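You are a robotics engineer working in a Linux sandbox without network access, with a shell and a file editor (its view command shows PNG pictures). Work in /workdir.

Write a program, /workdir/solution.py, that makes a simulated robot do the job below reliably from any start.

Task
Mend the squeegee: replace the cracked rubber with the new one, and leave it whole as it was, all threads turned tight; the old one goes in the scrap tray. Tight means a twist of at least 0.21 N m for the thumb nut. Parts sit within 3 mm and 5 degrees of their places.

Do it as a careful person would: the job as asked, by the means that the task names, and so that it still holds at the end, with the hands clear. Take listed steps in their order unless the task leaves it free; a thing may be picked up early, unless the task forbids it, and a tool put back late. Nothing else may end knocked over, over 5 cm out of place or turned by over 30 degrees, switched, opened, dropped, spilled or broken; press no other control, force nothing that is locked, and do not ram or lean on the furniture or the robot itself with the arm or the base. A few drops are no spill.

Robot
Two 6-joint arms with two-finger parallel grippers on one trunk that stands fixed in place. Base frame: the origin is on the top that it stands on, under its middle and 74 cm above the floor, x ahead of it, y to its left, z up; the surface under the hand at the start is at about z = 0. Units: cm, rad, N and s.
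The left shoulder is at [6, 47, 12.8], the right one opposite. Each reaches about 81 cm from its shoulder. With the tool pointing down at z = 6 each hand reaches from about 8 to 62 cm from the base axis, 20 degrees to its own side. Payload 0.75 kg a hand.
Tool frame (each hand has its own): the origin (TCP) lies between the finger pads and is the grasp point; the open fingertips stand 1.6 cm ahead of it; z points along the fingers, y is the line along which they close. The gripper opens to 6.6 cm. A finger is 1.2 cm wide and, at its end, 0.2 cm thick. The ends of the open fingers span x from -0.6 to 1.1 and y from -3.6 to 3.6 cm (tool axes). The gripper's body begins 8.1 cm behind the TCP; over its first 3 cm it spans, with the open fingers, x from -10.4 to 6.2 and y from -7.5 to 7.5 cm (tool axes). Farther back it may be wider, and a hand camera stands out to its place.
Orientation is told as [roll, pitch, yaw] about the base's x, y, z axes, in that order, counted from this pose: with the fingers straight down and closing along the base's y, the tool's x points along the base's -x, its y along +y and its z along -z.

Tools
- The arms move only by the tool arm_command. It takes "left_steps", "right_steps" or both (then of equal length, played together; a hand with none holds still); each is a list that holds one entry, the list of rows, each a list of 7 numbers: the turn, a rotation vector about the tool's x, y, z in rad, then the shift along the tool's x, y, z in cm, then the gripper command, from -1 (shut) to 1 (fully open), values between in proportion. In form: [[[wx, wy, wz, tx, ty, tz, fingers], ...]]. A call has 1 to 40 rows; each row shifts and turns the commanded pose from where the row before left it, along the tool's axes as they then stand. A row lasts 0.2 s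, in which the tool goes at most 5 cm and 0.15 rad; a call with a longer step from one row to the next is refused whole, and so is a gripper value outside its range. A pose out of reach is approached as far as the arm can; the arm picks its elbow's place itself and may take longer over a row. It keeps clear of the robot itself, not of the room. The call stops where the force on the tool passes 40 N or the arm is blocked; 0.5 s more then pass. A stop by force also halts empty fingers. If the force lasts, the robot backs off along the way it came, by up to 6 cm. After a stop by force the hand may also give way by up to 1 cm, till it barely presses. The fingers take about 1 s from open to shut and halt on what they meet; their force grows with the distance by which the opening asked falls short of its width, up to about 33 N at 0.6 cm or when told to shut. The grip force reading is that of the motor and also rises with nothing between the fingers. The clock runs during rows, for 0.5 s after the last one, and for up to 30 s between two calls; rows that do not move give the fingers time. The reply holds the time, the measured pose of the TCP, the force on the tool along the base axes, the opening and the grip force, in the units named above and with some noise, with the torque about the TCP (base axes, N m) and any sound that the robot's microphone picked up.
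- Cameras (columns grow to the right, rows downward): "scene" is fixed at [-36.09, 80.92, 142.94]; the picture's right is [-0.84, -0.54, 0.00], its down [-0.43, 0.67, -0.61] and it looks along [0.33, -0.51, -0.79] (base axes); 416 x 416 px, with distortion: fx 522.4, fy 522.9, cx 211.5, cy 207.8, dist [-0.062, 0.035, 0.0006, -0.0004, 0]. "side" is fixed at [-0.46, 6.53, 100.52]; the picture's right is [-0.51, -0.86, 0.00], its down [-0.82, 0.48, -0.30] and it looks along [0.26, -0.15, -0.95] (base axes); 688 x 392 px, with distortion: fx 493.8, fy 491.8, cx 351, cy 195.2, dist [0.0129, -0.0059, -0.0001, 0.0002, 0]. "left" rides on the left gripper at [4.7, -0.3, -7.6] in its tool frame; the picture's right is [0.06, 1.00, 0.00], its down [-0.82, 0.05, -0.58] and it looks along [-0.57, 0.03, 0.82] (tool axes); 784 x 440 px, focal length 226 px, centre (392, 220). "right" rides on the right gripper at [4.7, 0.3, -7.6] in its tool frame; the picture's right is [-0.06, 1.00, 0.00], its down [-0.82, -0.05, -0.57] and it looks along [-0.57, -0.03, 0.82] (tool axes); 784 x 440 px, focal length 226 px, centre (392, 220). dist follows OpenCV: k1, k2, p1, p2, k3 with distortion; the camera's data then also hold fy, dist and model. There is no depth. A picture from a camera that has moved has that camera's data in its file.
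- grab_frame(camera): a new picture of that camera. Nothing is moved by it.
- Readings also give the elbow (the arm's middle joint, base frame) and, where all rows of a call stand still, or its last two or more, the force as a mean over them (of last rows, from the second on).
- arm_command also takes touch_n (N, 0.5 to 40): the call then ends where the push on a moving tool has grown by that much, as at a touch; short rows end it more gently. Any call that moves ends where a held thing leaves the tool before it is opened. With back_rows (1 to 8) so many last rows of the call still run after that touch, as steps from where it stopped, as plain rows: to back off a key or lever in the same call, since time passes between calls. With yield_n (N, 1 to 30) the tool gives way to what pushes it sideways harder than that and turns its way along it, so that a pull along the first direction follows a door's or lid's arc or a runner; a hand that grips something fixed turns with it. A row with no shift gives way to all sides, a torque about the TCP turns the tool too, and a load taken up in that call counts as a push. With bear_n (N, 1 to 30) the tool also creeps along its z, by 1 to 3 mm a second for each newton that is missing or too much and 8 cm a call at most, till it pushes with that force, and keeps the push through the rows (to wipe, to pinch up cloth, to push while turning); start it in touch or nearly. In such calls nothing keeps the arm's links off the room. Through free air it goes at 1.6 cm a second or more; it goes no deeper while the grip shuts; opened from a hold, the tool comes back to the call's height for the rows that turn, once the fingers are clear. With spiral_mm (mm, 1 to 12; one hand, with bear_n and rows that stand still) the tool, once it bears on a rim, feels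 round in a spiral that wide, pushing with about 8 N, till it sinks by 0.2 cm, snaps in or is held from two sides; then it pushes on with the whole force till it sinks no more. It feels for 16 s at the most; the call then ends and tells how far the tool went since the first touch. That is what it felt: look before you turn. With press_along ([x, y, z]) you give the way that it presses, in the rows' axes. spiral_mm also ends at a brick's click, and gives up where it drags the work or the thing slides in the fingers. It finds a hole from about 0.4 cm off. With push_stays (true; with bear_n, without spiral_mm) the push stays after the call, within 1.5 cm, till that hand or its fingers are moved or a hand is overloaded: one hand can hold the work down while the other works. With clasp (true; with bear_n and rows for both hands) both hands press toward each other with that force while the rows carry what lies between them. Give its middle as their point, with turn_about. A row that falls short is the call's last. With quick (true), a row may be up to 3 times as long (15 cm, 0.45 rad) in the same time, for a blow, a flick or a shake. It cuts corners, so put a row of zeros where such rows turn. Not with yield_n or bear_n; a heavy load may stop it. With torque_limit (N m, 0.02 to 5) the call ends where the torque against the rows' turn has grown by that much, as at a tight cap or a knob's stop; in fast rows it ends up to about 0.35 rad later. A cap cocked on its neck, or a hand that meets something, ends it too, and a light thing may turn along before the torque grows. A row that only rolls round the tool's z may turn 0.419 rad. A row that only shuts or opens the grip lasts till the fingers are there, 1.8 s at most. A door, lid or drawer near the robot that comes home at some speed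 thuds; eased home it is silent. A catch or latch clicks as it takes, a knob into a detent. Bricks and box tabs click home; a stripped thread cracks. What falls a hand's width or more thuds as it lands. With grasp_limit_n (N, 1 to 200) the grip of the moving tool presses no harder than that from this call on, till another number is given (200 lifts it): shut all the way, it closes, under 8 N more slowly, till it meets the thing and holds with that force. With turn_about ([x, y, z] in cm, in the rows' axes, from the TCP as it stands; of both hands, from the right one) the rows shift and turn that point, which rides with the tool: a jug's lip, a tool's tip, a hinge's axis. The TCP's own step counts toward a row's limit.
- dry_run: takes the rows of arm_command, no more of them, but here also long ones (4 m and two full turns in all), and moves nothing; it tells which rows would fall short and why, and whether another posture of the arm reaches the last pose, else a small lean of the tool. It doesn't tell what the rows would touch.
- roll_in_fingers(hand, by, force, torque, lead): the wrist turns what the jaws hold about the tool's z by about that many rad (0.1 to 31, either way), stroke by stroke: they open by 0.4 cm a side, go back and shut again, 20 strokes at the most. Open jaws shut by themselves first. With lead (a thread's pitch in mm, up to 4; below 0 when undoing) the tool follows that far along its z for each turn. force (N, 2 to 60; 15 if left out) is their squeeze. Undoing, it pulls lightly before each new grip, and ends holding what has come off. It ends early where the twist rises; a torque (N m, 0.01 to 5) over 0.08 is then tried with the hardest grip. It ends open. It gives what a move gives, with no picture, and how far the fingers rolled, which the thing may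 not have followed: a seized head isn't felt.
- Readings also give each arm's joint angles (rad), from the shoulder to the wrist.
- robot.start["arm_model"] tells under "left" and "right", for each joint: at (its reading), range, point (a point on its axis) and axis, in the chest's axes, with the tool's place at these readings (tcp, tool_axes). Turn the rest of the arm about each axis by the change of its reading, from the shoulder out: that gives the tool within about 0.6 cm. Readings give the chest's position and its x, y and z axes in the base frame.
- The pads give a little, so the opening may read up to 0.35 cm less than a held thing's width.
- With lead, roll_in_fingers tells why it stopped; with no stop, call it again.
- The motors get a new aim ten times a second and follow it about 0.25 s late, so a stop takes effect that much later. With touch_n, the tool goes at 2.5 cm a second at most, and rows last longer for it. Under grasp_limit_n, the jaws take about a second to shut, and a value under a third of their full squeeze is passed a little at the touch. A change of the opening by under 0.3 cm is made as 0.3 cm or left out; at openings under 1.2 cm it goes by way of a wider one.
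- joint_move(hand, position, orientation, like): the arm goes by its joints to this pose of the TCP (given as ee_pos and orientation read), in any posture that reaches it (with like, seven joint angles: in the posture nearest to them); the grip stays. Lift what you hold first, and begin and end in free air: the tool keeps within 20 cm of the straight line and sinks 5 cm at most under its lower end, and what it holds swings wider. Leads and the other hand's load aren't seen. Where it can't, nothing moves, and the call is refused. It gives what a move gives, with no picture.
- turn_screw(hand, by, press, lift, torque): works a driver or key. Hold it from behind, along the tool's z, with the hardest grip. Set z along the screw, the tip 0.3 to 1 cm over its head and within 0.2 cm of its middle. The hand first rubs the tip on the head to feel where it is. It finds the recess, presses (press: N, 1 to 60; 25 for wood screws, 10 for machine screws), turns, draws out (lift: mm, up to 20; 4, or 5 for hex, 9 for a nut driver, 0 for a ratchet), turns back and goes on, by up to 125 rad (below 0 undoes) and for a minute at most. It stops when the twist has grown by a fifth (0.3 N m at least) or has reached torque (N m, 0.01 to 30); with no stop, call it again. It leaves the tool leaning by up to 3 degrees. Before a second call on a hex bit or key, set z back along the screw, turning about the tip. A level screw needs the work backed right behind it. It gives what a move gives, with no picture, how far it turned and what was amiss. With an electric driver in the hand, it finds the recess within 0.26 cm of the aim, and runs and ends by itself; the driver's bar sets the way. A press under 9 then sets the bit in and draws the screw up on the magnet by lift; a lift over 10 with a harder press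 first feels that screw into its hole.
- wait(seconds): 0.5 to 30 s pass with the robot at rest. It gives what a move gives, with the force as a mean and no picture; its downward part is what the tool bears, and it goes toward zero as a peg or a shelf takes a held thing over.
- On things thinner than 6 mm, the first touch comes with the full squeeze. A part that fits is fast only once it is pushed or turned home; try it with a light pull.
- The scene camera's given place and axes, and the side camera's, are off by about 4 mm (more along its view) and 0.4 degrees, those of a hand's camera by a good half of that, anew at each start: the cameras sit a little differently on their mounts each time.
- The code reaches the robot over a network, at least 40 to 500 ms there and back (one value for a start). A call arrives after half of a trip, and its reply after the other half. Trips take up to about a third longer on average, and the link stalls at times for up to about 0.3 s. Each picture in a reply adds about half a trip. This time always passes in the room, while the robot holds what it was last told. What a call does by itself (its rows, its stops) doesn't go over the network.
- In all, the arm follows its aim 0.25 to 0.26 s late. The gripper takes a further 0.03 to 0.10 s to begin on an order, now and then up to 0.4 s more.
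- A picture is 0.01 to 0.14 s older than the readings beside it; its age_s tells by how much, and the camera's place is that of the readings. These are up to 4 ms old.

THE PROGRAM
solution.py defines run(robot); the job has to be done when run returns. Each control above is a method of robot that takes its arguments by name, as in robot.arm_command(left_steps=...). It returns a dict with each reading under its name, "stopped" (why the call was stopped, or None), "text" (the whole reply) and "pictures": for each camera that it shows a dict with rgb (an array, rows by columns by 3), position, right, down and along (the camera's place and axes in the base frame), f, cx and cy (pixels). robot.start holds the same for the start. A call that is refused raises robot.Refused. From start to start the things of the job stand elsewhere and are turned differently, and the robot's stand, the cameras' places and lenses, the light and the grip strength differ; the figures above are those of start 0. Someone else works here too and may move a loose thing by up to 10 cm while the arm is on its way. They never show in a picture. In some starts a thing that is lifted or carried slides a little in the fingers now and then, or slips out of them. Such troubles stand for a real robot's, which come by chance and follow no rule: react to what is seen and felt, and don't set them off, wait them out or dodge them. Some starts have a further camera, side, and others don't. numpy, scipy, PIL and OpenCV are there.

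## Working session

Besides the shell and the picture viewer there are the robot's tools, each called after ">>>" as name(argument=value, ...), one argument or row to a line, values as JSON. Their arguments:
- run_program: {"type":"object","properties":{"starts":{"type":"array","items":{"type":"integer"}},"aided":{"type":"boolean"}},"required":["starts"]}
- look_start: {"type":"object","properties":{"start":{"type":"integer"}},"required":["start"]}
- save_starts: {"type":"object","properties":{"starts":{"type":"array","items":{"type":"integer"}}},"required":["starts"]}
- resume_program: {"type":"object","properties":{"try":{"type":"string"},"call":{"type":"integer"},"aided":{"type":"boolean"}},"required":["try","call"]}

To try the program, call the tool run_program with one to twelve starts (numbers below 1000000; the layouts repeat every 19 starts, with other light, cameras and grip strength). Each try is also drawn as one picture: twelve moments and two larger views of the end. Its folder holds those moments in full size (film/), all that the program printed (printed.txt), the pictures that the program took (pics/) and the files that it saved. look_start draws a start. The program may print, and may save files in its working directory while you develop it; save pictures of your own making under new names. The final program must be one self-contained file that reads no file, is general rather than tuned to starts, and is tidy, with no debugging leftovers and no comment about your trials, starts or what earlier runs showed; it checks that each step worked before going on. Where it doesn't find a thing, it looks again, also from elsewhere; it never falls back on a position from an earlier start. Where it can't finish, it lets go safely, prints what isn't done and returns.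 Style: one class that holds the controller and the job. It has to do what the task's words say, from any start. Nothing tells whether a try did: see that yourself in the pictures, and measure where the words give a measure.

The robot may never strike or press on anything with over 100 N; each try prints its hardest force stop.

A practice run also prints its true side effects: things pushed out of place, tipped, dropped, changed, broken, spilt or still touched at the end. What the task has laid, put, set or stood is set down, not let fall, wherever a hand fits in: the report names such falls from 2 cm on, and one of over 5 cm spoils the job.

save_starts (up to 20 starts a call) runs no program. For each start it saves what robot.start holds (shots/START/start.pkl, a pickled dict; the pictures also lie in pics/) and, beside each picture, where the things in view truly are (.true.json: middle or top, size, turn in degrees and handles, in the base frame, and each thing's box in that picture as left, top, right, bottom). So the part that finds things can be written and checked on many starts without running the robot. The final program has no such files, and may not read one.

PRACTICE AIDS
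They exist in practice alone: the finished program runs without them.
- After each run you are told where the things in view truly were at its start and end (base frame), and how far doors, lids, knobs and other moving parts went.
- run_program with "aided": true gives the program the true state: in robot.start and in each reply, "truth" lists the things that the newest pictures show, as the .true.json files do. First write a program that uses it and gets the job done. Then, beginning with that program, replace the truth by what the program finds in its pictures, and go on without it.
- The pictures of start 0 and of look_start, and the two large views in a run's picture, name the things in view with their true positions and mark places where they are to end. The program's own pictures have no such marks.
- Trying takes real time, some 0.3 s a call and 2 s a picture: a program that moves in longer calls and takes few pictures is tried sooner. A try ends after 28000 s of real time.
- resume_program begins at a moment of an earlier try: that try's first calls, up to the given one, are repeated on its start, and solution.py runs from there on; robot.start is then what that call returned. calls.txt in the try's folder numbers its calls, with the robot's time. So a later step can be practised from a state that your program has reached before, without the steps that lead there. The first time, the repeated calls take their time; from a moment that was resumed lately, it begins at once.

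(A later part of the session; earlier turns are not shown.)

```bash
cd /workdir && cat src/e_job.py
```

```text
# ---------------------------------------------------------------- the controller and the job

HANDS = {"left": -1, "right": 1}
NUTS = ("nut0", "nut1")
SHAPES = make_shapes()
LABELS = {"handle": "squeegee", "old": "cracked rubber", "new": "new rubber", "strip": "clamp strip",
          "nut0": "first thumb nut", "nut1": "second thumb nut", "tray": "scrap tray"}
CLAMP_TOP = PLATE_TOP + RUBBER_THICK + STRIP_THICK
SEATS = {"old": flat(0, -RUBBER_HOLE_Y, PLATE_TOP), "new": flat(0, -RUBBER_HOLE_Y, PLATE_TOP),
         "strip": flat(0, 0, PLATE_TOP + RUBBER_THICK),
         "nut0": flat(-STUD_X, 0, CLAMP_TOP), "nut1": flat(STUD_X, 0, CLAMP_TOP)}
RUBBER_FRONT = -RUBBER_HOLE_Y - RUBBER_WIDTH / 2
PITCH, THREAD_TOP, TIGHT = 0.125, 3.32, 0.21

FULL_GAP, TIP, WRIST = 6.6, 1.72, 20.0
HAND_BOX, HAND_HEIGHT = (-6.2, 10.4, -7.5, 7.5), 8.1  # the hand's body over the tool, x along its heading
ARM_SPAN, ROLL_RANGE = 59.7, 2.85
EASY, ENOUGH = 5.0, 1.5  # margins of reach
TURNS = np.arange(12) * np.pi / 6
TRAVEL_HEIGHT, HOVER_HEIGHT, LOOKOUT_HEIGHT = 8.7, 13.0, 30.0
POSTS = [(0.0, 0.0, 2.8, 5.5), (6.0, 47.0, 6.5, 11.0), (6.0, -47.0, 6.5, 11.0)]  # x, y, radius, radius of the foot
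LOOKOUTS = [(x, side * y) for x, y in ((22.0, 16.0), (42.0, 26.0), (12.0, 26.0)) for side in (1, -1)]
WORKSPACE = box_distance(CELLS, (-5, 68, -65, 65)) < 0
PLAY = np.array([0.003, 0.019, 0.010, 0.004, 0.0055, 0.005])  # lag of each joint behind its aim, from friction

# Standard deviations. An arm's error is six joint offsets, a shift of its foot and a small pose at the tool.
ARM_ERROR = np.r_[[0.04] * 6, 0.8, 0.8, 0.4, [0.0] * 6]
ARM_DRIFT = np.r_[[0.0007] * 6, [0.01] * 3]
ARM_REST = np.r_[[0.05] * 3, [0.003] * 3]
LYING = np.array([1.0, 1.0, 0.005, 0.001, 0.001, 0.08])
SEATED = np.array([0.06, 0.06, 0.02, 0.003, 0.003, 0.01])
THREADED = np.array([0.01, 0.01, 0.2, 0.002, 0.002, 0.002])
GRIPPED = np.array([0.2, 0.1, 0.4, 0.015, 0.04, 0.015])
ASKEW = np.array([1.0, 1.0, 0.8, 0.15, 0.15, 0.08])
AGREED, SURE = 0.35, 0.7  # shares of a part's edges that are met


class Trouble(Exception):
    """A step didn't work out."""


def downward(position, yaw):
    """The pose of a tool that points down, with its camera on the side away from `yaw`."""
    return flat(*position, yaw) @ frame(rotation=POINTING_DOWN)


def heading(tool):
    return yaw_of(tool) + np.pi


def raised(pose, height):
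    return frame((0, 0, height)) @ pose


def shortfall(margin, wanted, needed):
    """A cost that grows gently as a margin falls below what is wanted, and steeply below what is needed."""
    return np.maximum(wanted - margin, 0) ** 2 + 100 * np.maximum(needed - margin, 0)


def seen_from(x, y, yaw, point):
    """A point of the top in the frames that lie at x, y and are turned by yaw."""
    cos, sin = np.cos(yaw), np.sin(yaw)
    return np.stack([(point[0] - x) * cos + (point[1] - y) * sin, (point[1] - y) * cos - (point[0] - x) * sin], -1)


def board_gap(board, x, y, z, yaw):
    """The room between the hand's body and the leaflet's board at the body's height."""
    front = BOARD_LEAN * min((z + HAND_HEIGHT) / BOARD_HEIGHT, 1.0)
    box = (-BOARD_WIDTH / 2, BOARD_WIDTH / 2, front, BOARD_LEAN + 1)
    cos, sin = np.cos(yaw), np.sin(yaw)
    gaps = [box_distance(seen_from(*board[:2, 3], yaw_of(board), (x + u * cos - v * sin, y + u * sin + v * cos)), box)
            for u in HAND_BOX[:2] for v in HAND_BOX[2:]]
    gaps += [box_distance(seen_from(x, y, yaw, carry(board, (u, v, 0))), HAND_BOX) for u in box[:2] for v in box[2:]]
    return np.min(gaps, axis=0) + 10 * max(z - TIP - BOARD_HEIGHT, 0)


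class Mender:
    def __init__(self, robot):
        self.robot, start = robot, robot.start
        chest = frame(start["chest position"], np.array(start["chest axes"]).T)
        self.bodies, self.arms, self.slots, size = {}, {}, {}, 0
        for name, length in [(hand, len(ARM_ERROR)) for hand in HANDS] + [(part, 6) for part in SHAPES]:
            self.slots[name], size = slice(size, size + length), size + length
        self.doubt = np.zeros((size, size))
        for name, side in HANDS.items():
            chain, picture = make_chain(start["arm_model"][name], chest), start["pictures"][name]
            mount = fit_mount(make_view(picture, camera_pose(picture)), start[name + "_finger_gap"],
                              inverse(chain.tool) @ camera_pose(picture))
            self.arms[name] = Record(name=name, side=side, chain=chain, shoulder=chain.points[1], mount=mount,
                                     error=np.zeros(len(ARM_ERROR)), grip=1.0, aim=chain.at, play=PLAY, drags=[],
                                     lag_doubt=np.array([np.diag([play, play / 3]) ** 2 for play in PLAY]))
            self.bodies[name] = Record(shape=None, pose=chain.tool, parent=None)
            self.forget(self.slots[name], ARM_ERROR)
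        self.read(start)
        self.fixed_cameras = [camera for camera in start["pictures"] if camera not in HANDS]
        self.board = None
        self.missing, self.seen, self.fallen = ["tray", "new", "handle"], set(), set()
        self.tightenings, self.unchecked = dict.fromkeys(NUTS, 0), ["handle", "tray"]
        for name in self.missing:
            self.assume(name, None, np.eye(4))
        for name in ("old", "strip", *NUTS):
            self.assume(name, "handle", SEATS[name])

    # ------------------------------------------------------------ what is known

    def forget(self, slot, spread):
        self.doubt[slot, :], self.doubt[:, slot] = 0.0, 0.0
        self.doubt[slot, slot] = np.diag(np.square(spread))

    def assume(self, name, parent, pose):
        """Note a part at this pose on its parent: a hand, the handle, the tray, or None for the top."""
        spread = {None: LYING, "tray": LYING, "handle": THREADED if name in NUTS else SEATED}.get(parent, GRIPPED)
        self.bodies[name] = Record(shape=SHAPES[name], pose=pose, rest=pose, parent=parent, spread=spread)
        self.forget(self.slots[name], spread)

    def hand_over(self, name, parent):
        """Note that a part, where it is, now belongs to this hand or tray."""
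        self.assume(name, parent, inverse(self.where(parent)) @ self.where(name))

    def lose(self, name):
        """Note that a part has got away, so that it has to be found and picked up."""
        pose = self.where(name)
        self.assume(name, None, flat(*pose[:2, 3], yaw=yaw_of(pose)))
        self.missing.append(name)
        self.seen.add(name)
        self.fallen.add(name)

    def loosen(self, name, share):
        """Allow for a part having shifted by that share of its spread."""
        slot = self.slots[name]
        self.doubt[slot, slot] += np.diag((share * self.bodies[name].spread) ** 2)

    def where(self, name):
        return placed(self.bodies, name)

    def on(self, name):
        return self.bodies[name].parent

    def root(self, name):
        return lineage(self.bodies, name)[-1]

    def held_by(self, arm):
        return next((name for name in SHAPES if self.on(name) == arm.name), None)

    def footprint(self, name):
        covered = name == "handle" and "handle" in (self.on("old"), self.on("new"))
        return (-LENGTH / 2, LENGTH / 2, RUBBER_FRONT, RIDGE_BACK) if covered else SHAPES[name].box

    def read(self, reply):
        """Take in a reply's readings; the finely read position sharpens the coarsely read joint angles."""
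        for name, arm in self.arms.items():
            angles = np.array(reply[name + "_joint angles"])[JOINTS]
            pose, slope = forward(arm.chain, angles)
            arm.angles = angles + np.linalg.pinv(slope[:3]) @ carry(inverse(pose), reply[name + "_ee_pos"])
            arm.gap, arm.twist = reply[name + "_finger_gap"], reply[name + "_ft_torque"][2]
            self.bodies[name].pose = self.tool_at(arm, arm.angles)
        return reply

    # ------------------------------------------------------------ what an arm can reach

    @staticmethod
    def tool_at(arm, angles):
        return frame(arm.error[6:9]) @ forward(arm.chain, angles + arm.error[:6])[0] @ twist(arm.error[9:])

    @staticmethod
    def bearing(arm, x, y):
        return np.arctan2(y - arm.shoulder[1], x - arm.shoulder[0])

    def angles_for(self, arm, pose, guess=None):
        """Joint readings that put the tool truly at this pose, or None if it is out of reach."""
        if guess is None:
            bearing = self.bearing(arm, *pose[:2, 3])
            guess = np.array([arm.side * bearing, 0.2, 1.6, 0.0, 1.4, arm.side * wrap(bearing - heading(pose))])
        angles, short = solve(arm.chain, frame(-arm.error[6:9]) @ pose @ inverse(twist(arm.error[9:])), guess)
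        angles = angles - arm.error[:6]
        inside = (angles > arm.chain.range[:, 0] + 0.04) & (angles < arm.chain.range[:, 1] - 0.04)
        return angles if short < 0.01 and inside.all() else None

    def clearance(self, x, y, z, yaw):
        """The room that the hand's body has from the robot's own posts and, with a margin, from the leaflet."""
        gaps = [box_distance(seen_from(x, y, yaw, post), HAND_BOX) - post[2] for post in POSTS]
        if self.board is not None:
            gaps.append(board_gap(self.board, x, y, z, yaw) - 2.0)
        return np.min(gaps, axis=0)

    def ease(self, arm, x, y, z, yaw):
        """The least margin, in cm, that the arm has with its tool pointing down there."""
        stretch = np.hypot(np.hypot(x - arm.shoulder[0], y - arm.shoulder[1]), z + WRIST - arm.shoulder[2])
        roll = abs(wrap(self.bearing(arm, x, y) - yaw))
        return np.minimum(np.minimum(ARM_SPAN - stretch, 20 * (ROLL_RANGE - roll)), self.clearance(x, y, z, yaw))

    def ease_at(self, arm, tool):
        return self.ease(arm, *tool[:3, 3], heading(tool))

    def near(self, arm, tool):
        """The pose nearest to this one that is within the arm's reach and clear of the posts and the leaflet."""
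        place, z, shoulder = tool[:2, 3], tool[2, 3], arm.shoulder[:2]
        limit = np.sqrt((ARM_SPAN - 1) ** 2 - (z + WRIST - arm.shoulder[2]) ** 2)
        for _ in range(4):
            gaps = self.clearance(*(place + [(0, 0), (0.1, 0), (0, 0.1)]).T, z, heading(tool))
            place = place - min(gaps[0], 0) * unit(gaps[1:] - gaps[0])
            place = shoulder + (place - shoulder) * min(1, limit / np.linalg.norm(place - shoulder))
        roll = wrap(self.bearing(arm, *place) - heading(tool))
        return frame((*place, z), flat(yaw=roll - np.clip(roll, -ROLL_RANGE, ROLL_RANGE))[:3, :3] @ tool[:3, :3])

    # ------------------------------------------------------------ moving

    def play_rows(self, arm, rows, aim, **options):
        """Play rows (turn, shift) that lead the arm's aim to these angles. Gives why it was stopped, or None."""
        rows = [[*map(float, row), arm.grip] for row in rows]
        for first in range(0, len(rows), 40):
            reply = self.read(self.robot.arm_command(**{arm.name + "_steps": [rows[first:first + 40]]}, **options))
            if reply["stopped"]:
                arm.aim = arm.angles
                arm.lag_doubt[:, 0, :], arm.lag_doubt[:, :, 0] = 0.0, 0.0
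                arm.lag_doubt[:, 0, 0] = arm.play ** 2
                return reply["stopped"]
        arm.aim = aim
        return None

    def send(self, arm, aims, **options):
        """Lead the arm's aim through these joint angles."""
        poses, rows = [forward(arm.chain, angles)[0] for angles in [arm.aim, *aims]], []
        for before, after in zip(poses, poses[1:]):
            whole = untwist(inverse(before) @ after)
            count = int(max(np.linalg.norm(whole[:3]) / 4.9, np.linalg.norm(whole[3:]) / 0.148)) + 1
            rows += [np.r_[whole[3:], whole[:3] @ twist(whole * i / count)[:3, :3]] / count for i in range(count)]
        return self.play_rows(arm, rows, aims[-1], **options)

    def roll_to(self, arm, roll, pace=0.41, **options):
        """Roll the wrist to this angle; a larger one is clockwise as seen from above."""
        angle = roll - arm.side * arm.aim[5]
        count = int(abs(angle) / pace) + 1
        aim = np.r_[arm.aim[:5], arm.side * roll]
        return self.play_rows(arm, [(0, 0, angle / count, 0, 0, 0)] * count, aim, **options)

    def move(self, arm, pose, pace=4.0, detour=False, touching=False):
        """Go straight to a pose, each joint's aim running ahead by its friction lag and easing off at the end."""
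        goal, here = self.angles_for(arm, pose), self.where(arm.name)
        if goal is None:
            raise Trouble(f"a place is out of the {arm.name} arm's reach")
        count = int(max(np.linalg.norm(pose[:3, 3] - here[:3, 3]) / pace, abs(goal - arm.angles).max() / 0.14)) + 1
        path = [arm.angles]
        for share in np.arange(1, count) / count:
            between = arm.angles + share * (goal - arm.angles)
            straight = frame(here[:3, 3] + share * (pose[:3, 3] - here[:3, 3]), self.tool_at(arm, between)[:3, :3])
            angles = self.angles_for(arm, self.near(arm, straight) if detour else straight, between)
            path.append(between if angles is None else angles)
        path = np.array(path + [goal])
        changes = np.diff(path, axis=0)
        ways = np.sign(changes) * (abs(changes) * count > 3e-4)
        aims = [path[0] + ways[0] * arm.play, *(path[1:] + ways * arm.play)]
        stopped = self.send(arm, aims + aims[-1:] * 2 + [goal])
        if stopped:
            raise Trouble(f"the {arm.name} arm was stopped ({stopped})")
        if not touching:
            self.learn_lag(arm, goal, ways[-1], changes[-1])

    @staticmethod
    def learn_lag(arm, goal, ways, speeds):
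        """Update each joint's aim and lag from how far it ended from its goal."""
        arm.lag_doubt += np.diag([1.0, 0.5]) * ((0.02 * PLAY + 0.03 * abs(speeds)) ** 2)[:, None, None]
        lens = np.c_[abs(ways), -ways]
        shared = np.einsum("jab,jb->ja", arm.lag_doubt, lens)
        gain = shared / ((shared * lens).sum(1) + (0.0006 + 0.05 * abs(speeds)) ** 2)[:, None]
        change = gain * (arm.angles - goal)[:, None]
        arm.lag_doubt -= gain[:, :, None] * shared[:, None, :]
        arm.aim, arm.play = goal + change[:, 0], np.clip(arm.play + change[:, 1], 0.3 * PLAY, 2 * PLAY)

    def miss(self, arm, pose):
        """How far the tool is from a pose, heights counting half and turns as at the studs."""
        return np.linalg.norm(untwist(inverse(pose) @ self.where(arm.name)) * [1, 1, 0.5, 3, 3, STUD_X])

    def reach(self, arm, pose, within, pace=1.5):
        """Move till the tool is that near to the pose."""
        for _ in range(4):
            if self.miss(arm, pose) > within:
                self.move(arm, pose, pace)

    def rise(self, arm):
        here = self.where(arm.name)
        if here[2, 3] < TRAVEL_HEIGHT - 0.8:
            self.move(arm, raised(here, TRAVEL_HEIGHT - here[2, 3]), 1.5)

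    def travel(self, arm, pose):
        """Go to a pose, or above it if it lies low, over the parts and with the other arm out of the way."""
        self.park(next(other for other in self.arms.values() if other is not arm))
        self.rise(arm)
        self.move(arm, self.near(arm, raised(pose, max(TRAVEL_HEIGHT - pose[2, 3], 0))), detour=True)

    def park(self, arm):
        rest = downward((arm.shoulder[0] + 24, arm.shoulder[1], 24), 0.0)
        if self.miss(arm, rest) > 5:
            self.rise(arm)
            self.move(arm, rest, detour=True)

    def press(self, arm, depth):
        """Bear down by aiming that far under the tool."""
        goal = self.angles_for(arm, raised(self.where(arm.name), -depth), arm.angles)
        if goal is None:
            raise Trouble(f"the {arm.name} arm can't bear down here")
        change = goal - arm.angles
        self.send(arm, [goal + np.sign(change) * arm.play * (abs(change) > 0.1 * abs(change).max())] * 3)

    def set_gap(self, arm, gap):
        arm.grip = float(np.clip(2 * gap / FULL_GAP - 1, -1, 1))
        self.send(arm, [arm.aim] * 3)

    def open_for(self, arm, name):
        self.set_gap(arm, SHAPES[name].width + 1.1)

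    @staticmethod
    def grips(arm, name):
        return -0.6 < arm.gap - SHAPES[name].width < 0.25

    def shut_on(self, arm, name):
        self.set_gap(arm, 0.0)
        self.loosen(self.root(name), 0.15)
        if not self.grips(arm, name):
            raise Trouble(f"the fingers missed the {LABELS[name]}")

    def let_go(self, arm, name):
        self.send(arm, [arm.angles] * 2)
        self.open_for(arm, name)

    # ------------------------------------------------------------ looking

    def fixed_views(self):
        pictures = [self.robot.grab_frame(camera=camera)["pictures"][camera] for camera in self.fixed_cameras]
        return [make_view(picture, camera_pose(picture)) for picture in pictures]

    def view_from(self, arm):
        """A new picture from a hand; what was known of the arm's error has aged since the last one."""
        picture, own = self.robot.grab_frame(camera=arm.name)["pictures"][arm.name], self.slots[arm.name]
        arm.error[9:] = 0.0
        self.forget(slice(own.start + 9, own.stop), ARM_REST)
        self.doubt[own, own] += np.diag(np.r_[ARM_DRIFT, np.zeros(6)] ** 2)
        self.bodies[arm.name].pose = self.tool_at(arm, arm.angles)
        view = make_view(picture, self.where(arm.name) @ arm.mount)
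        mask_fingers(view, arm.mount, arm.gap)
        return view

    def match(self, arm, view, root, guess=None):
        """Fit the hand, what it holds, and a part with all that lies on it to a view. Nothing is taken over yet.

        A guess (pose, spread) replaces what was known of the part.
        """
        parts = [name for name in SHAPES if self.root(name) in (root, arm.name)]
        bodies = {name: Record(**vars(self.bodies[name])) for name in [arm.name] + parts}
        doubt, lens = self.doubt.copy(), np.zeros((6 * len(bodies), len(self.doubt)))
        lens[:6, self.slots[arm.name]] = np.c_[forward(arm.chain, arm.angles + arm.error[:6])[1],
                                               np.r_[bodies[arm.name].pose[:3, :3].T, np.zeros((3, 3))], np.eye(6)]
        expected = {arm.name: bodies[arm.name].pose}
        for i, name in enumerate(parts, 1):
            slot, body = self.slots[name], bodies[name]
            lens[6 * i:6 * i + 6, slot] = np.eye(6)
            if name == root and guess is not None:
                body.pose, body.spread = guess
            elif body.parent == "handle":
                body.pose = raised(SEATS[name], (body.pose[2, 3] - CLAMP_TOP) * (name in NUTS))
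            expected[name] = body.rest if body.parent == arm.name else body.pose
            if name == root and guess is None:
                doubt[slot, slot] += np.diag((0.05 * body.spread) ** 2)
            else:
                doubt[slot, :], doubt[:, slot] = 0.0, 0.0
                doubt[slot, slot] = np.diag(body.spread ** 2)
        bodies["camera"] = Record(shape=None, pose=arm.mount, parent=arm.name)
        fit = fit_scene(view, bodies, expected, lens @ doubt @ lens.T)
        if fit:
            fit.lens, fit.parts, fit.before = lens, parts, doubt
        return fit

    def accept(self, arm, fit):
        """Take a fit over: a Kalman update of both arms' errors and of the parts' poses."""
        prior = fit.lens @ fit.before @ fit.lens.T
        gain = np.linalg.solve(prior, fit.lens @ fit.before).T
        change, doubt = gain @ fit.steps, fit.before - gain @ (prior - fit.doubt) @ gain.T
        self.doubt = (doubt + doubt.T) / 2
        for name, each in self.arms.items():
            each.error += change[self.slots[name]]
            each.shoulder = each.chain.points[1] + each.error[6:9]
            self.bodies[name].pose = self.tool_at(each, each.angles)
        arm.error[9:] += untwist(inverse(self.where(arm.name)) @ fit.bodies[arm.name].pose)
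        for name in SHAPES:
            self.bodies[name].pose = self.bodies[name].pose @ twist(change[self.slots[name]])
        for name in [arm.name] + fit.parts:
            self.bodies[name] = fit.bodies[name]

    def shows(self, arm, *names):
        """Correct, from a new picture, parts that should be nearly where they are thought to be. Tells if they are."""
        fit = self.match(arm, self.view_from(arm), self.root(names[0]))
        if min(agreement(fit, name) for name in names) < AGREED:
            return False
        self.accept(arm, fit)
        return True

    def track(self, arm, *names):
        if not self.shows(arm, *names):
            raise Trouble(f"the {LABELS[names[0]]} doesn't show where it should be")

    def patches(self, name):
        """What a part looks like from above, as patches for `search`."""
        if name != "handle":
            return [(SHAPES[name].paint, SHAPES[name].top, *SHAPES[name].box)]
        rubbers = [SHAPES[rubber].paint for rubber in ("old", "new") if self.on(rubber) == "handle"]
        ends, edge = (-LENGTH / 2, LENGTH / 2), STRIP_WIDTH / 2
        return ([("brown", 2.0, *ends, edge if rubbers else PLATE_FRONT, RIDGE_BACK)]
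                + [(paint, 1.8, *ends, RUBBER_FRONT, -edge if self.on("strip") == "handle" else edge) for paint in rubbers])

    def locate(self, view, name, allowed, lift=0.0):
        """Where in the allowed cells a part shows best if it lies that far above the top, and how well."""
        others = [carry(self.where(other), SHAPES[other].edges["point"]) for other in SHAPES if self.on(other) in HANDS]
        others += [carry(self.where(twin), SHAPES[twin].edges["point"] * (2, 2, 1)) for twin in NUTS
                   if name in NUTS and twin != name and twin not in self.missing]
        view = blanked(view, others + ([] if self.board is None else [carry(self.board, board_rim(1.0))]))
        if name == "strip":
            return search_holes(view, STRIP_THICK + lift, allowed)
        return search(view, [(paint, height + lift, *box) for paint, height, *box in self.patches(name)], allowed)

    def guesses(self, view, name, lift):
        """The poses that a part may have near its last place, going by its colours; the least turned comes first."""
        known = self.where(name)
        guess, score = self.locate(view, name, np.linalg.norm(CELLS - known[:2, 3], axis=-1) < 14, lift)
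        if score < 0.15:
            return []
        if name in NUTS:
            return [flat(*guess[:2, 3], lift, yaw_of(known))]
        ways = [guess @ flat(0, 0, lift), guess @ flat(0, sum(self.footprint(name)[2:]), lift, np.pi)]
        ways.sort(key=lambda way: abs(wrap(yaw_of(way) - yaw_of(known))))
        return ways[:1 if name in ("tray", "strip") else 2]

    def sight(self, arm, name):
        """Find a loose part in a new picture, even if it lies some way off or, after a fall, on something else."""
        view = self.view_from(arm)
        fits = [self.match(arm, view, name)]
        fits += [self.match(arm, view, name, (guess, LYING)) for guess in self.guesses(view, name, 0.0)]
        for lift in (0.8, 2.0, 3.2, 4.4) if name in self.fallen else ():
            if max(agreement(fit, name) for fit in fits) < 0.85:
                fits += [self.match(arm, view, name, (guess, ASKEW)) for guess in self.guesses(view, name, lift)]
        fit = fits[np.argmax([agreement(fit, name) - 0.03 * min(rank, 3) for rank, fit in enumerate(fits)])]
        if agreement(fit, name) < AGREED:
            return False
        self.accept(arm, fit)
        return True

    def survey(self):
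        """Clear the fixed cameras' view, and find the leaflet, which the hands must not touch."""
        for arm in self.arms.values():
            self.park(arm)
        views = self.fixed_views()
        board, score = search_board(views)
        if score > 0.35:
            self.board = board
        return views

    def overviews(self, places):
        """Ever more laborious sets of views of the top, at last from high over each of these places."""
        yield self.fixed_views()
        yield self.survey()
        for place in places:
            arm = min(self.arms.values(), key=lambda arm: np.linalg.norm(place - arm.shoulder[:2]))
            self.travel(arm, downward((*place, LOOKOUT_HEIGHT), self.bearing(arm, *place)))
            yield [self.view_from(arm)]

    def leads(self, name):
        """Places where a part may lie: where it was last, then where it shows in ever new views."""
        last = [self.where(name)] * (name in self.seen)
        yield from last
        for views in self.overviews([pose[:2, 3] for pose in last] + LOOKOUTS):
            found = [self.locate(view, name, WORKSPACE & in_range(view)) for view in views]
            guess, score = max(found, key=lambda result: result[1])
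            if score > 0.35:
                yield guess

    def hover(self, arm, name, yaw):
        """Go to where the camera overlooks a part."""
        box = self.footprint(name)
        middle = carry(self.where(name), (0, (box[2] + box[3]) / 2, 0))
        self.travel(arm, downward((*middle[:2], HOVER_HEIGHT), yaw) @ frame((1.5, 0, 0)))

    def vantage(self, name):
        """The arm and heading that overlook a part most easily, across its length."""
        pose = self.where(name)
        return max(((arm, yaw_of(pose) + turn) for arm in self.arms.values() for turn in (np.pi / 2, -np.pi / 2)),
                   key=lambda way: self.ease(way[0], *pose[:2, 3], HOVER_HEIGHT, way[1]))

    def find(self, name):
        last = self.where(name)
        for guess in self.leads(name):
            self.assume(name, None, guess)
            self.loosen(name, 1.5)
            arm, yaw = self.vantage(name)
            self.hover(arm, name, yaw)
            if self.sight(arm, name):
                self.missing.remove(name)
                self.seen.add(name)
                return self.settle(name)
        self.assume(name, None, last)
        raise Trouble(f"the {LABELS[name]} can't be found")

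    def settle(self, name):
        """Note a part that has fallen onto its own seat as lying there."""
        if name in self.fallen:
            ends = np.array([(0, 0, 0)] if name in NUTS else [(x, 0, 0) for x in (-LENGTH / 2, LENGTH / 2)])
            off = abs(carry(inverse(self.where("handle") @ SEATS[name]) @ self.where(name), ends) - ends).max(0)
            if (off < (0.6, 0.6, 1.2 if name in NUTS else 0.35)).all():
                self.assume(name, "handle", raised(SEATS[name], off[2] * (name in NUTS)))
                self.fallen.remove(name)

    def miss_part(self, name):
        self.missing.append(name)
        raise Trouble(f"the {LABELS[name]} isn't where it was")
```

```bash
cd /workdir && head -c 29000 src/f_job.py
```

```text
    # ------------------------------------------------------------ planning

    def grip_pose(self, name, yaw):
        """The tool's pose for gripping a part, with a heading as near to `yaw` as the part allows."""
        part = self.where(name)
        turn = yaw - yaw_of(part)
        if name in NUTS:
            return part @ downward((0, 0, TIP + 0.45), turn)
        return part @ downward((0, 0, TIP + 0.17), turn - wrap(turn, np.pi))

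    def goals(self, name):
        """The poses in which a part may end."""
        if name == "old":
            return [self.where("tray") @ flat(0, 0, TRAY_FLOOR, turn) for turn in (0, np.pi)]
        return [self.where("handle") @ SEATS[name] @ flat(yaw=turn) for turn in (TURNS if name in NUTS else [0])]

    def ways_to_take(self, name):
        turns = TURNS if name in NUTS else (0, np.pi)
        return [(arm, self.grip_pose(name, yaw_of(self.where(name)) + turn)) for arm in self.arms.values() for turn in turns]

    def effort(self, arm, tool):
        """A small cost that prefers, of equally easy ways, the one nearest to where a hand is."""
        roll = wrap(self.bearing(arm, *tool[:2, 3]) - heading(tool))
        return 0.01 * np.linalg.norm(tool[:2, 3] - self.where(arm.name)[:2, 3]) + 0.1 * abs(roll - arm.side * arm.angles[5])

    def plan(self, name, goals):
        """The arm and heading to take a part with, and whether that grip gets it to a goal without setting it down."""
        back, ways = inverse(self.where(name)), []
        for arm, tool in self.ways_to_take(name):
            start = min(self.ease_at(arm, tool), EASY)
            end = max((min(self.ease_at(arm, goal @ back @ tool), EASY) for goal in goals), default=EASY)
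            ways.append(Record(arm=arm, yaw=heading(tool), start=start, end=end, effort=self.effort(arm, tool)))
        way = max(ways, key=lambda way: min(way.start, way.end) - way.effort)
        if min(way.start, way.end) >= min(max(way.start for way in ways), max(way.end for way in ways), ENOUGH) - 0.7:
            return way.arm, way.yaw, True
        way = max(ways, key=lambda way: way.start - way.effort)
        return way.arm, way.yaw, False

    def room_map(self):
        """For each cell of the top: its distance from the known things and from any others that show."""
        cells = np.dstack([CELLS, np.zeros(CELLS.shape[:2])])
        gaps = [box_distance(carry(inverse(self.where(name)), cells), self.footprint(name)) - 10 * (name in self.missing)
                for name in SHAPES if self.on(name) is None and name in self.seen]
        gaps += [np.linalg.norm(CELLS - (x, y), axis=-1) - foot for x, y, _, foot in POSTS]
        if self.board is not None:
            gaps.append(box_distance(carry(inverse(self.board), cells), (-BOARD_WIDTH / 2, BOARD_WIDTH / 2, 0, BOARD_DEPTH)) - 4.0)
        room = np.min(gaps, axis=0)
        strange = np.any([not_bare(view) for view in self.fixed_views()], axis=0) & (room > 4)
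        strange = cv2.morphologyEx(strange.astype(np.uint8), cv2.MORPH_OPEN, np.ones((4, 4), np.uint8))
        return np.minimum(room, cv2.distanceTransform(1 - strange, cv2.DIST_L2, 5) * CELL).astype(np.float32)

    def free_spot(self, arm, name, goals):
        """A free place on the top for the held part, from which it can be taken on to one of the goals."""
        room, part, (x, y) = self.room_map(), self.where(name), CELLS.transpose(2, 0, 1)
        turn, best = heading(self.where(arm.name)) - yaw_of(part), (np.inf, None)
        half = int(LENGTH / 2 / CELL) + 1
        around = np.stack(np.meshgrid(*[np.arange(-half, half + 1) * CELL] * 2, [0.0], indexing="ij"), -1)[:, :, 0]
        ends = [(max(self.ease(other, *carry(goal, (0, 0, TIP)), yaw_of(goal) + flip) for goal in goals), other, flip)
                for other in self.arms.values() for flip in (0, np.pi) if goals] or [(EASY, arm, turn)]
        onward = [(other, flip) for end, other, flip in ends if end >= min(max(end[0] for end in ends), ENOUGH)]
        shared = np.max([np.linalg.norm(CELLS - each.shoulder[:2], axis=-1) for each in self.arms.values()], axis=0) < ARM_SPAN + 2
        general = 0.1 * np.linalg.norm(CELLS - part[:2, 3], axis=-1) + np.maximum(12 - x, 0) + 1.5 * shared
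        for change in np.arange(-12, 12) * np.pi / 12:
            yaw = yaw_of(part) + change
            covered = (box_distance(carry(flat(yaw=-yaw), around), SHAPES[name].box) < 0.1).astype(np.uint8)
            ease = np.minimum(self.ease(arm, x, y, TIP, yaw + turn),
                              np.max([self.ease(other, x, y, TIP, yaw + flip) for other, flip in onward], axis=0))
            cost = general + 0.5 * abs(change) + shortfall(cv2.erode(room, covered), 4.0, 1.5) + shortfall(ease, 4.0, 1.2) / 2
            cell = np.unravel_index(cost.argmin(), cost.shape)
            best = min(best, (cost[cell], flat(*CELLS[cell], yaw=yaw)), key=lambda spot: spot[0])
        return best[1]

    # ------------------------------------------------------------ taking and putting

    def overlook(self, arm, name, yaw):
        """Look at a part from above; if it has been moved, the plan has to be made anew."""
        root, before = self.root(name), self.where(name)
        self.hover(arm, root, yaw)
        if not self.sight(arm, root):
            self.miss_part(root)
        if np.linalg.norm(self.where(name)[:2, 3] - before[:2, 3]) > 4:
            raise Trouble(f"the {LABELS[root]} has been moved")

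    def approach(self, arm, name, yaw):
        """Bring the open fingers round a part."""
        self.open_for(arm, name)
        self.overlook(arm, name, yaw)
        self.travel(arm, self.grip_pose(name, yaw))
        for height in (3.5, 0.0):
            self.reach(arm, raised(self.grip_pose(name, yaw), height), 0.25)
            self.track(arm, name)
        self.reach(arm, self.grip_pose(name, yaw), 0.15)

    def take(self, arm, name, yaw):
        self.approach(arm, name, yaw)
        self.shut_on(arm, name)
        root = self.root(name)
        self.hold(arm, name)
        self.move(arm, raised(self.where(arm.name), STUD_TOP + 1.0 - self.where(name)[2, 3]), 0.7)
        self.loosen(root, 0.3)
        self.check_hold(arm, name)

    def hold(self, arm, name):
        if name in NUTS:
            self.bodies[name].pose = self.bodies[name].pose @ flat(yaw=heading(self.where(arm.name)) - yaw_of(self.where(name)))
        self.hand_over(name, arm.name)
        self.fallen.discard(name)
        if name in ("old", "new"):
            self.bodies[name].shape = rubber(SHAPES[name].paint, min(arm.gap + 0.05, RUBBER_WIDTH))

    def check_hold(self, arm, name):
        if not self.grips(arm, name):
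            raise Trouble(f"the {LABELS[name]} has slipped out")
        self.shows(arm, name)

    def tool_for(self, name, pose):
        """The tool's pose that puts the held part at this pose."""
        return pose @ inverse(self.bodies[name].pose)

    def set_down(self, arm, name, pose, parent=None):
        self.travel(arm, self.tool_for(name, pose))
        self.check_hold(arm, name)
        self.reach(arm, self.tool_for(name, raised(pose, 1.2)), 0.3)
        self.move(arm, self.tool_for(name, raised(pose, -0.1)), 0.5, touching=True)
        self.let_go(arm, name)
        lying = flat(*self.where(name)[:2, 3], pose[2, 3], yaw_of(self.where(name)))
        self.assume(name, parent, inverse(self.where(parent)) @ lying if parent else lying)
        self.seen.add(name)
        self.rise(arm)
        self.check_place(arm, name)

    def check_place(self, arm, name):
        if not self.shows(arm, name):
            self.lose(name)
            raise Trouble(f"the {LABELS[name]} doesn't lie where it was put")

    def set_aside(self, arm, name, goals=()):
        self.set_down(arm, name, self.free_spot(arm, name, goals))

    def peek(self, arm, name, root, goal):
        """With a part in the hand, look past it at where it is to go."""
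        tool = self.tool_for(name, raised(goal, STUD_TOP + 2.5 - goal[2, 3]))
        shifts = [(2.0, 0.0, 0.0)] if name in NUTS else [(4.0 + 3.0 * (root == "tray"), side * 4.0, 0.0) for side in (1, -1)]
        views = [tool @ frame(shift) for shift in shifts]
        if root == "handle":
            views.sort(key=lambda view: carry(inverse(self.where(root)), view[:3, 3])[1])
        self.travel(arm, max(views, key=lambda view: min(self.ease_at(arm, view), 1.0)))
        self.check_hold(arm, name)
        if not self.sight(arm, root):
            self.miss_part(root)

    def easiest_goal(self, arm, name):
        tools = [self.tool_for(name, goal) for goal in self.goals(name)]
        return int(np.argmax([min(self.ease_at(arm, tool), EASY) - self.effort(arm, tool) for tool in tools]))

    def lay_in_tray(self, arm, name):
        choice = self.easiest_goal(arm, name)
        self.peek(arm, name, "tray", self.goals(name)[choice])
        self.set_down(arm, name, self.goals(name)[choice], "tray")

    def sinks(self, arm, name, tool, height):
        """Lower the held part over the studs, and see whether it has got under that height at both."""
        self.move(arm, tool, 0.25, touching=True)
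        self.loosen("handle", 0.1)
        self.track(arm, "handle", name)
        holes = [(0, 0, 0)] if name in NUTS else [(x, 0, 0) for x in (-STUD_X, STUD_X)]
        return carry(inverse(self.where("handle")) @ self.where(name), holes)[:, 2].max() < height

    def slip_on(self, arm, name):
        """Line the held part's holes up with the studs, lower it over them, and let it go on its seat."""
        choice = self.easiest_goal(arm, name)

        def at(height):
            goal = self.goals(name)[choice]
            return self.tool_for(name, raised(goal, height - goal[2, 3]))

        for _ in range(2):
            self.peek(arm, name, "handle", self.goals(name)[choice])
            self.travel(arm, at(STUD_TOP))
            self.reach(arm, at(STUD_TOP + 0.8), 0.2)
            for _ in range(5):
                self.track(arm, "handle", name)
                if self.miss(arm, at(STUD_TOP + 0.3)) < 0.07:
                    break
                self.reach(arm, at(STUD_TOP + 0.3), 0.06)
            if all(self.sinks(arm, name, at(height), height + 0.3) for height in (STUD_TOP - 0.55, STUD_TOP - 0.9)):
                break
        else:
            raise Trouble(f"the {LABELS[name]} doesn't go over the studs")
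        height = THREAD_TOP if name in NUTS else SEATS[name][2, 3]
        self.move(arm, raised(self.where(arm.name), height - 0.05 - self.where(name)[2, 3]), 0.5, touching=True)
        self.let_go(arm, name)
        self.assume(name, "handle", raised(SEATS[name], height - SEATS[name][2, 3]))
        self.loosen("handle", 0.3)
        self.rise(arm)
        self.check_place(arm, name)

    def take_off(self, name):
        arm, yaw, _ = self.plan(name, [])
        self.take(arm, name, yaw)
        self.set_aside(arm, name)

    def deliver(self, name):
        """Take a part to where it belongs, or half way if no arm reaches both places."""
        arm, yaw, direct = self.plan(name, self.goals(name))
        self.take(arm, name, yaw)
        if not direct:
            self.set_aside(arm, name, self.goals(name))
        elif name == "old":
            self.lay_in_tray(arm, name)
        else:
            self.slip_on(arm, name)

    # ------------------------------------------------------------ the thumb nuts

    def stroke_range(self, nut):
        """The arm that turns a nut best, and the wrist angles between which its hand is clear of the posts."""
        (x, y, z), ways = self.where(nut)[:3, 3], []
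        rolls = np.linspace(-ROLL_RANGE, ROLL_RANGE, 58)
        for arm in self.arms.values():
            bearing = self.bearing(arm, x, y)
            gaps = self.clearance(x, y, z + TIP, bearing - rolls)
            clear = gaps >= min(0.0, np.median(gaps))
            runs = np.split(np.arange(len(rolls)), np.flatnonzero(np.diff(clear)) + 1)
            run = max(runs, key=lambda run: clear[run].sum())
            stretch = np.linalg.norm(np.array([x, y, z + TIP + WRIST]) - arm.shoulder)
            score = min(ARM_SPAN - stretch, EASY) * 2 + np.ptp(rolls[run]) - self.effort(arm, downward((x, y, z), bearing))
            ways.append((score, arm, rolls[run[0]], rolls[run[-1]]))
        return max(ways, key=lambda way: way[0])[1:]

    def heading_for(self, arm, nut, roll):
        return self.bearing(arm, *self.where(nut)[:2, 3]) - roll - arm.side * arm.error[5]

    def regrip(self, arm, nut, roll):
        """Let the nut go, roll the wrist back to this angle, and centre the fingers on the nut again."""
        self.let_go(arm, nut)
        self.roll_to(arm, roll)
        self.loosen("handle", 0.3)
        self.track(arm, nut, "handle")
        self.reach(arm, self.grip_pose(nut, heading(self.where(arm.name))), 0.13)

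    def height_of(self, nut):
        return self.bodies[nut].pose[2, 3]

    def unscrew(self, nut):
        """Turn a nut off its stud and set it aside. Bearing down keeps the handle from turning with it."""
        arm, low, high = self.stroke_range(nut)
        self.approach(arm, nut, self.heading_for(arm, nut, high))
        self.tightenings[nut] = 0
        expected, loose = 0.0, self.height_of(nut) > CLAMP_TOP + 0.1
        for _ in range(30):
            expected, yaw = max(expected, self.height_of(nut)), yaw_of(self.where("handle"))
            self.shut_on(arm, nut)
            if loose:
                self.roll_to(arm, low)
                expected += (high - low) * PITCH / (2 * np.pi)
            else:
                self.press(arm, 0.9)
                self.roll_to(arm, high - 0.7, 0.1)
            if expected > THREAD_TOP + 0.07 and self.comes_off(arm, nut):
                return self.set_aside(arm, nut)
            self.regrip(arm, nut, high)
            loose = abs(wrap(yaw_of(self.where("handle")) - yaw)) < 0.2
        raise Trouble(f"the {LABELS[nut]} doesn't come off")

    def comes_off(self, arm, nut):
        """Lift the gripped nut a little; if the handle comes along, go back down."""
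        tool, on_stud = self.where(arm.name), self.bodies[nut].pose
        self.hold(arm, nut)
        self.move(arm, raised(tool, 0.8), 0.4, touching=True)
        self.loosen("handle", 0.3)
        fit = self.match(arm, self.view_from(arm), "handle")
        if min(agreement(fit, nut), agreement(fit, "handle")) > AGREED:
            if (inverse(placed(fit.bodies, "handle")) @ placed(fit.bodies, nut))[2, 3] > on_stud[2, 3] + 0.35:
                self.accept(arm, fit)
                self.move(arm, raised(self.where(arm.name), 1.2), 0.5)
                return True
        self.move(arm, tool, 0.4, touching=True)
        self.assume(nut, "handle", on_stud)
        return False

    def screw_down(self, nut):
        """Run a nut down its stud and turn it tight."""
        arm, low, high = self.stroke_range(nut)
        self.approach(arm, nut, self.heading_for(arm, nut, low))
        seated, first = self.tightenings[nut] > 0, self.height_of(nut) - CLAMP_TOP
        for strokes in range(30):
            left = self.height_of(nut) - CLAMP_TOP
            if left > max(0.25, first + 0.3 - strokes * (high - low) * PITCH / (2 * np.pi)):
                self.unscrew(nut)
                raise Trouble(f"the {LABELS[nut]} didn't run down its stud")
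            self.shut_on(arm, nut)
            if seated:
                if self.nip_up(arm, high):
                    self.tightenings[nut] += 1
                    self.let_go(arm, nut)
                    self.loosen("handle", 0.5)
                    return self.rise(arm)
                seated = False
            else:
                self.press(arm, 0.25)
                stopped = self.roll_to(arm, high, 0.41 if left > 0.2 else 0.15, torque_limit=0.15)
                seated = stopped is not None and left < 0.25
                if not stopped and left > 0.2:
                    arm.drags.append(arm.twist)
            self.regrip(arm, nut, low)
        raise Trouble(f"the {LABELS[nut]} doesn't get tight")

    def nip_up(self, arm, high):
        """Turn on in small steps till the twist, beyond the wrist's own drag, has three times been over the mark."""
        drag, over = np.mean(arm.drags) if arm.drags else 0.15, 0
        self.press(arm, 0.5)
        for _ in range(16):
            if arm.side * arm.aim[5] > high:
                break
            self.send(arm, [arm.aim + np.r_[np.zeros(5), arm.side * 0.05]] * 2)
            over = over + 1 if arm.twist - drag > TIGHT else 0
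            if over == 3:
                return True
        return False

    # ------------------------------------------------------------ the whole job

    def inspect(self, root):
        """Have a last look at the squeegee or the tray, and at each part that belongs there."""
        arm, yaw = self.vantage(root)
        self.set_gap(arm, FULL_GAP)
        self.overlook(arm, root, yaw)
        for name in SHAPES:
            if self.on(name) == root:
                self.track(arm, name)
                if name in NUTS and self.height_of(name) > CLAMP_TOP + 0.15:
                    self.tightenings[name] = 1
                    raise Trouble(f"the {LABELS[name]} stands too high")
        self.unchecked.remove(root)

    def steps_left(self):
        """What remains to be done, in order, as (words, step, part)."""
        steps = [("find", self.find, name) for name in self.missing]
        steps += [("pick up", self.take_off, name) for name in sorted(self.fallen)]
        if self.on("new") != "handle":
            steps += [("unscrew", self.unscrew, nut) for nut in NUTS if self.on(nut) == "handle"]
            steps += [("take off", self.take_off, "strip")] * (self.on("strip") == "handle")
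        steps += [("scrap", self.deliver, "old")] * (self.on("old") != "tray")
        for name in ("new", "strip", *NUTS):
            if self.on(name) != "handle" or self.on("new") != "handle":
                steps.append(("fit", self.deliver, name))
            if name in NUTS and self.tightenings[name] == 0:
                steps.append(("screw down", self.screw_down, name))
        steps += [("tighten again", self.screw_down, nut) for nut in NUTS if self.tightenings[nut] < 2]
        return steps + [("check", self.inspect, root) for root in self.unchecked]

    def recover(self):
        """After trouble: free the hands, and note what they have dropped."""
        for arm in self.arms.values():
            name = self.held_by(arm)
            if name and self.grips(arm, name):
                self.rise(arm)
                self.set_aside(arm, name)
                continue
            if name:
                self.lose(name)
            if arm.grip == -1:
                self.set_gap(arm, arm.gap + 1.1)
            self.rise(arm)

    def attempt(self, step, *arguments):
        try:
            step(*arguments)
        except (Trouble, self.robot.Refused) as trouble:
            print(f"Trouble: {trouble}.")
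            return False
        return True

    def run(self):
        tried = []
        self.attempt(self.survey)
        while self.steps_left() and tried.count(self.steps_left()[0]) < 6:
            tried.append(self.steps_left()[0])
            if not self.attempt(*tried[-1][1:]) and not any(self.attempt(self.recover) for _ in range(3)):
                break
        for arm in self.arms.values():
            if self.held_by(arm):
                self.attempt(self.let_down, arm)
            self.attempt(self.park, arm)
        left = [f"{words} the {LABELS[name]}" for words, _, name in self.steps_left()]
        print("Not done: " + "; ".join(left) + "." if left else "The squeegee is mended.")

    def let_down(self, arm):
        """Lower what a hand still holds till it rests on whatever is under it, and let it go."""
        name = self.held_by(arm)
        goal = self.angles_for(arm, raised(self.where(arm.name), -self.where(name)[2, 3]), arm.angles)
        self.send(arm, [arm.angles if goal is None else goal], touch_n=8)
        self.let_go(arm, name)
        self.lose(name)


def run(robot):
    Mender(robot).run()
```

```bash
cd /workdir && ls runs | tail -30; cat tmp/dbg.py; cat tmp/lg.sh; cat tmp/mk.sh; cat tmp/ins.py
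```

```text
011_start14
011_start3
011_start7
011_start9
012_start0
012_start12
012_start13
012_start9
013_start0
013_start12
013_start9
014_start0
014_start9
015_start0
015_start9
016_start0
016_start3
016_start9
017_start20
017_start21
017_start25
017_start26
017_start27
017_start29
017_start31
017_start33
017_start34
017_start35
017_start36
017_start37

import pickle, time, traceback
np.set_printoptions(precision=3, suppress=True, linewidth=200)
def log(*a):
    with open('log.txt', 'a') as f: print(*a, file=f)
def draw(view,fit,S=2):
    im=cv2.resize(np.clip(view.rgb,0,255).astype(np.uint8)[...,::-1],None,fx=S,fy=S,interpolation=cv2.INTER_CUBIC)
    m=cv2.resize(view.clear,None,fx=S,fy=S)<.5
    im[m]=im[m]*np.array([1,.7,.7])
    e=getattr(fit,'edges',None)
    if e is not None:
        for i,p in enumerate(e.pixel):
            cv2.circle(im,(int((p[0]+.5)*S*16-8),int((p[1]+.5)*S*16-8)),20,(255,255,0) if e.met[i] else (255,0,255),-1,cv2.LINE_AA,4)
    return im
class Spy:
    def __init__(s, robot, n=0):
        s.robot=robot; s.start=robot.start; s.Refused=robot.Refused; s.n=n; s.last=robot.start; s.pic=None; s.truth=None
    def __getattr__(s, name):
        f=getattr(s.robot,name)
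        def call(**k):
            s.n+=1
            r=f(**k)
            if name=='grab_frame':
                s.pic=r['pictures'][k['camera']]; s.truth=r.get('truth'); log(f'#{s.n} grab',k['camera']); return r
            if name=='dry_run': return r
            s.last=r
            h='left' if ('left_steps' in k or k.get('hand')=='left') else 'right'
            o={a:b for a,b in k.items() if not a.endswith('_steps')}
            extra=[l for l in r['text'].split('\n') if not l.startswith(('time','left','right','chest'))]
            log(f'#{s.n} t={r["time"]} {h[0]}',len(k[h+'_steps'][0]) if h+'_steps' in k else name,o or '','pos',r[h+'_ee_pos'],'q6',r[h+'_joint angles'][6],'F',r[h+'_contact_force'],'Tz',r[h+'_ft_torque'][2],'gap',r[h+'_finger_gap'],r[h+'_gripper_force'],'STOP' if r['stopped'] else '',r['stopped'] or '',extra or '')
            return r
        return call
def short(P):
    return np.r_[P[:3,3],np.degrees(Rotation.from_matrix(P[:3,:3]).as_euler('xyz'))].round(2).tolist()
def tally(fit,n):
    e=fit.edges; own=e.owner==n
    return '+'.join(f'{e.met[own&(e.lengthwise==w)].sum()}/{(own&(e.lengthwise==w)).sum()}' for w in (True,False))
def state_of(s):
    d={k:v for k,v in vars(s).items() if k!='robot'}
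    d['bodies']={n:Record(**{**vars(b),'shape':b.shape and True}) for n,b in s.bodies.items()}
    return pickle.dumps(d)
def restore_state(cls,data,robot=None):
    s=cls.__new__(cls); vars(s).update(pickle.loads(data)); s.robot=robot
    vars(s).setdefault('fallen',set()); vars(s).setdefault('board',None); vars(s).setdefault('unchecked',['handle','tray'])
    for n,b in s.bodies.items():
        vars(b).setdefault('rest',b.pose)
        if b.shape: b.shape=rubber(SHAPES[n].paint,min(s.arms[b.parent].gap+.05,5.5)) if n in ('old','new') and b.parent in HANDS else SHAPES[n]
    return s
class Debug(Mender):
    def view_from(s,arm):
        v=super().view_from(arm)
        pic=dict(s.robot.pic); pic['rgb']=cv2.imencode('.png',pic['rgb'],[cv2.IMWRITE_PNG_COMPRESSION,1])[1]
        pickle.dump((arm.name,pic,state_of(s)),open(f'v{s.robot.n:04d}.pkl','wb'))
        for t in s.robot.truth or []:
            if 'leaflet' not in t['name'] and 'centre' in t: log('      TRUE',t['name'],t.get('centre'),t.get('yaw'),t.get('tilt'),t.get('foot_top_z'))
        return v
    def match(s,arm,view,root,guess=None):
        fit=super().match(arm,view,root,guess)
        if fit is None: log('   fit',root,'NONE'); return fit
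        log('   fit',root,'guess' if guess is not None else '',{n:tally(fit,n) for n in fit.parts},'tool',fit.steps[:6].round(2))
        return fit
    def accept(s,arm,fit):
        super().accept(arm,fit)
        for n in fit.parts:
            if (fit.edges.owner==n).any():
                b=s.bodies[n]
                log('      ',n,b.parent,short(b.pose),*(['on handle',short(inverse(s.where('handle'))@s.where(n))] if b.parent==arm.name and 'handle' in fit.parts else []))
    def move(s,arm,pose,*a,**k):
        super().move(arm,pose,*a,**k)
        m=untwist(inverse(pose)@s.where(arm.name))
        log('     to',pose[:3,3].round(2),'miss',(m[:3]*10).round(1),'mm',(m[3:]*1e3).round(0))
def _traced(name):
    f=getattr(Mender,name)
    def g(s,*a,**k):
        words=[getattr(x,'name',x) if not isinstance(x,(np.ndarray,list)) else '..' for x in a]
        log(f'== {name}',*words,f'@{s.robot.n}')
        if name in ('find','unscrew','take_off','deliver','screw_down','recover','inspect'): open(f's{s.robot.n:04d}.pkl','wb').write(state_of(s))
        try: r=f(s,*a,**k)
        except Trouble as e:
            if not getattr(e,'told',0): log('!! TROUBLE in',name,e); e.told=1
            raise
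        if name in ('free_spot',): log('   ->',short(r))
        if name in ('plan','stroke_range','sight','comes_off','nip_up'): log('   ->',[getattr(x,'name',x) for x in r] if isinstance(r,tuple) else r)
        return r
    setattr(Debug,name,g)
for _n in ('inspect','lose','find','unscrew','take_off','deliver','screw_down','recover','plan','free_spot','approach','set_down','peek','slip_on','stroke_range','sight','comes_off','nip_up'): _traced(_n)
def run(robot):
    if RESUME: restore_state(Debug,open(RESUME[0],'rb').read(),Spy(robot,RESUME[1])).run()
    else: Debug(Spy(robot)).run()
#!/bin/bash
# lg.sh run from to [pattern to drop]
awk -v a=$2 -v b=$3 '/^#[0-9]+ /{n=substr($1,2)+0} n>=a && n<=b' /workdir/runs/$1/log.txt | grep -vE "${4:-TRUE}" | cut -c1-210
#!/bin/bash
# mk.sh            -> clean solution ; mk.sh d [rundir call] -> with logging (and resume state)
cd /workdir
if [ "$1" = d ]; then
  cat src/*.py tmp/dbg.py > solution.py
  if [ -n "$2" ]; then printf "RESUME=('/workdir/runs/%s/s%04d.pkl',%d)\n" $2 $3 $3 >> solution.py; else echo "RESUME=None" >> solution.py; fi
else cat src/*.py > solution.py; fi
python -c "import ast;ast.parse(open('solution.py').read())"
import re,sys,numpy as np
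# insertion summary: at each view inside slip_on, estimated pose on handle vs truth
NAMES={'new':'new rubber','strip':'clamp strip','nut0':'thumb nut','nut1':'thumb nut'}
for run in sys.argv[2:]:
    L=open(f'/workdir/runs/{run}/log.txt').read().split('\n'); cur=None; print('---',run)
    for l in L:
        m=re.match(r'== (\w+) (\S+) ?(\S+)?',l)
        if m and m.group(1)=='slip_on': cur=m.group(3) if re.search(sys.argv[1],m.group(3)) else None; cur and print(l); continue
        if m and m.group(1) in ('deliver','screw_down','recover','take_off'): cur=None
        if not cur: continue
        if l.startswith('#') and 'grab' in l: n=l.split()[0]; tr=[]
        elif l.startswith('#'): last=l
        if 'TRUE '+NAMES[cur] in l: tr.append(l.split(NAMES[cur])[1])
        if l.startswith('   fit'): ft=re.search(r"'"+cur+r"': '(\S+?)'",l); hd=re.search(r"'handle': '(\S+?)'",l)
        if 'on handle' in l:
            a,b=[np.array(eval(x)) for x in re.findall(r'\[.*?\]',l)]
            t=max(tr,key=lambda x:float(x.split(']')[0].split(',')[-1])) if tr else ''
            print('  ',n,'hand',a[:3],(a[3:]+90)%180-90,'| on',b[:3],((b[3:]+90)%180-90).round(1),ft.group(1),hd.group(1),'|',t[t.index(']')+1:] if t else '','Fz',re.search(r'F \[.*, (\S+)\]',last).group(1))
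        if l.startswith('!!'): print(l)
```

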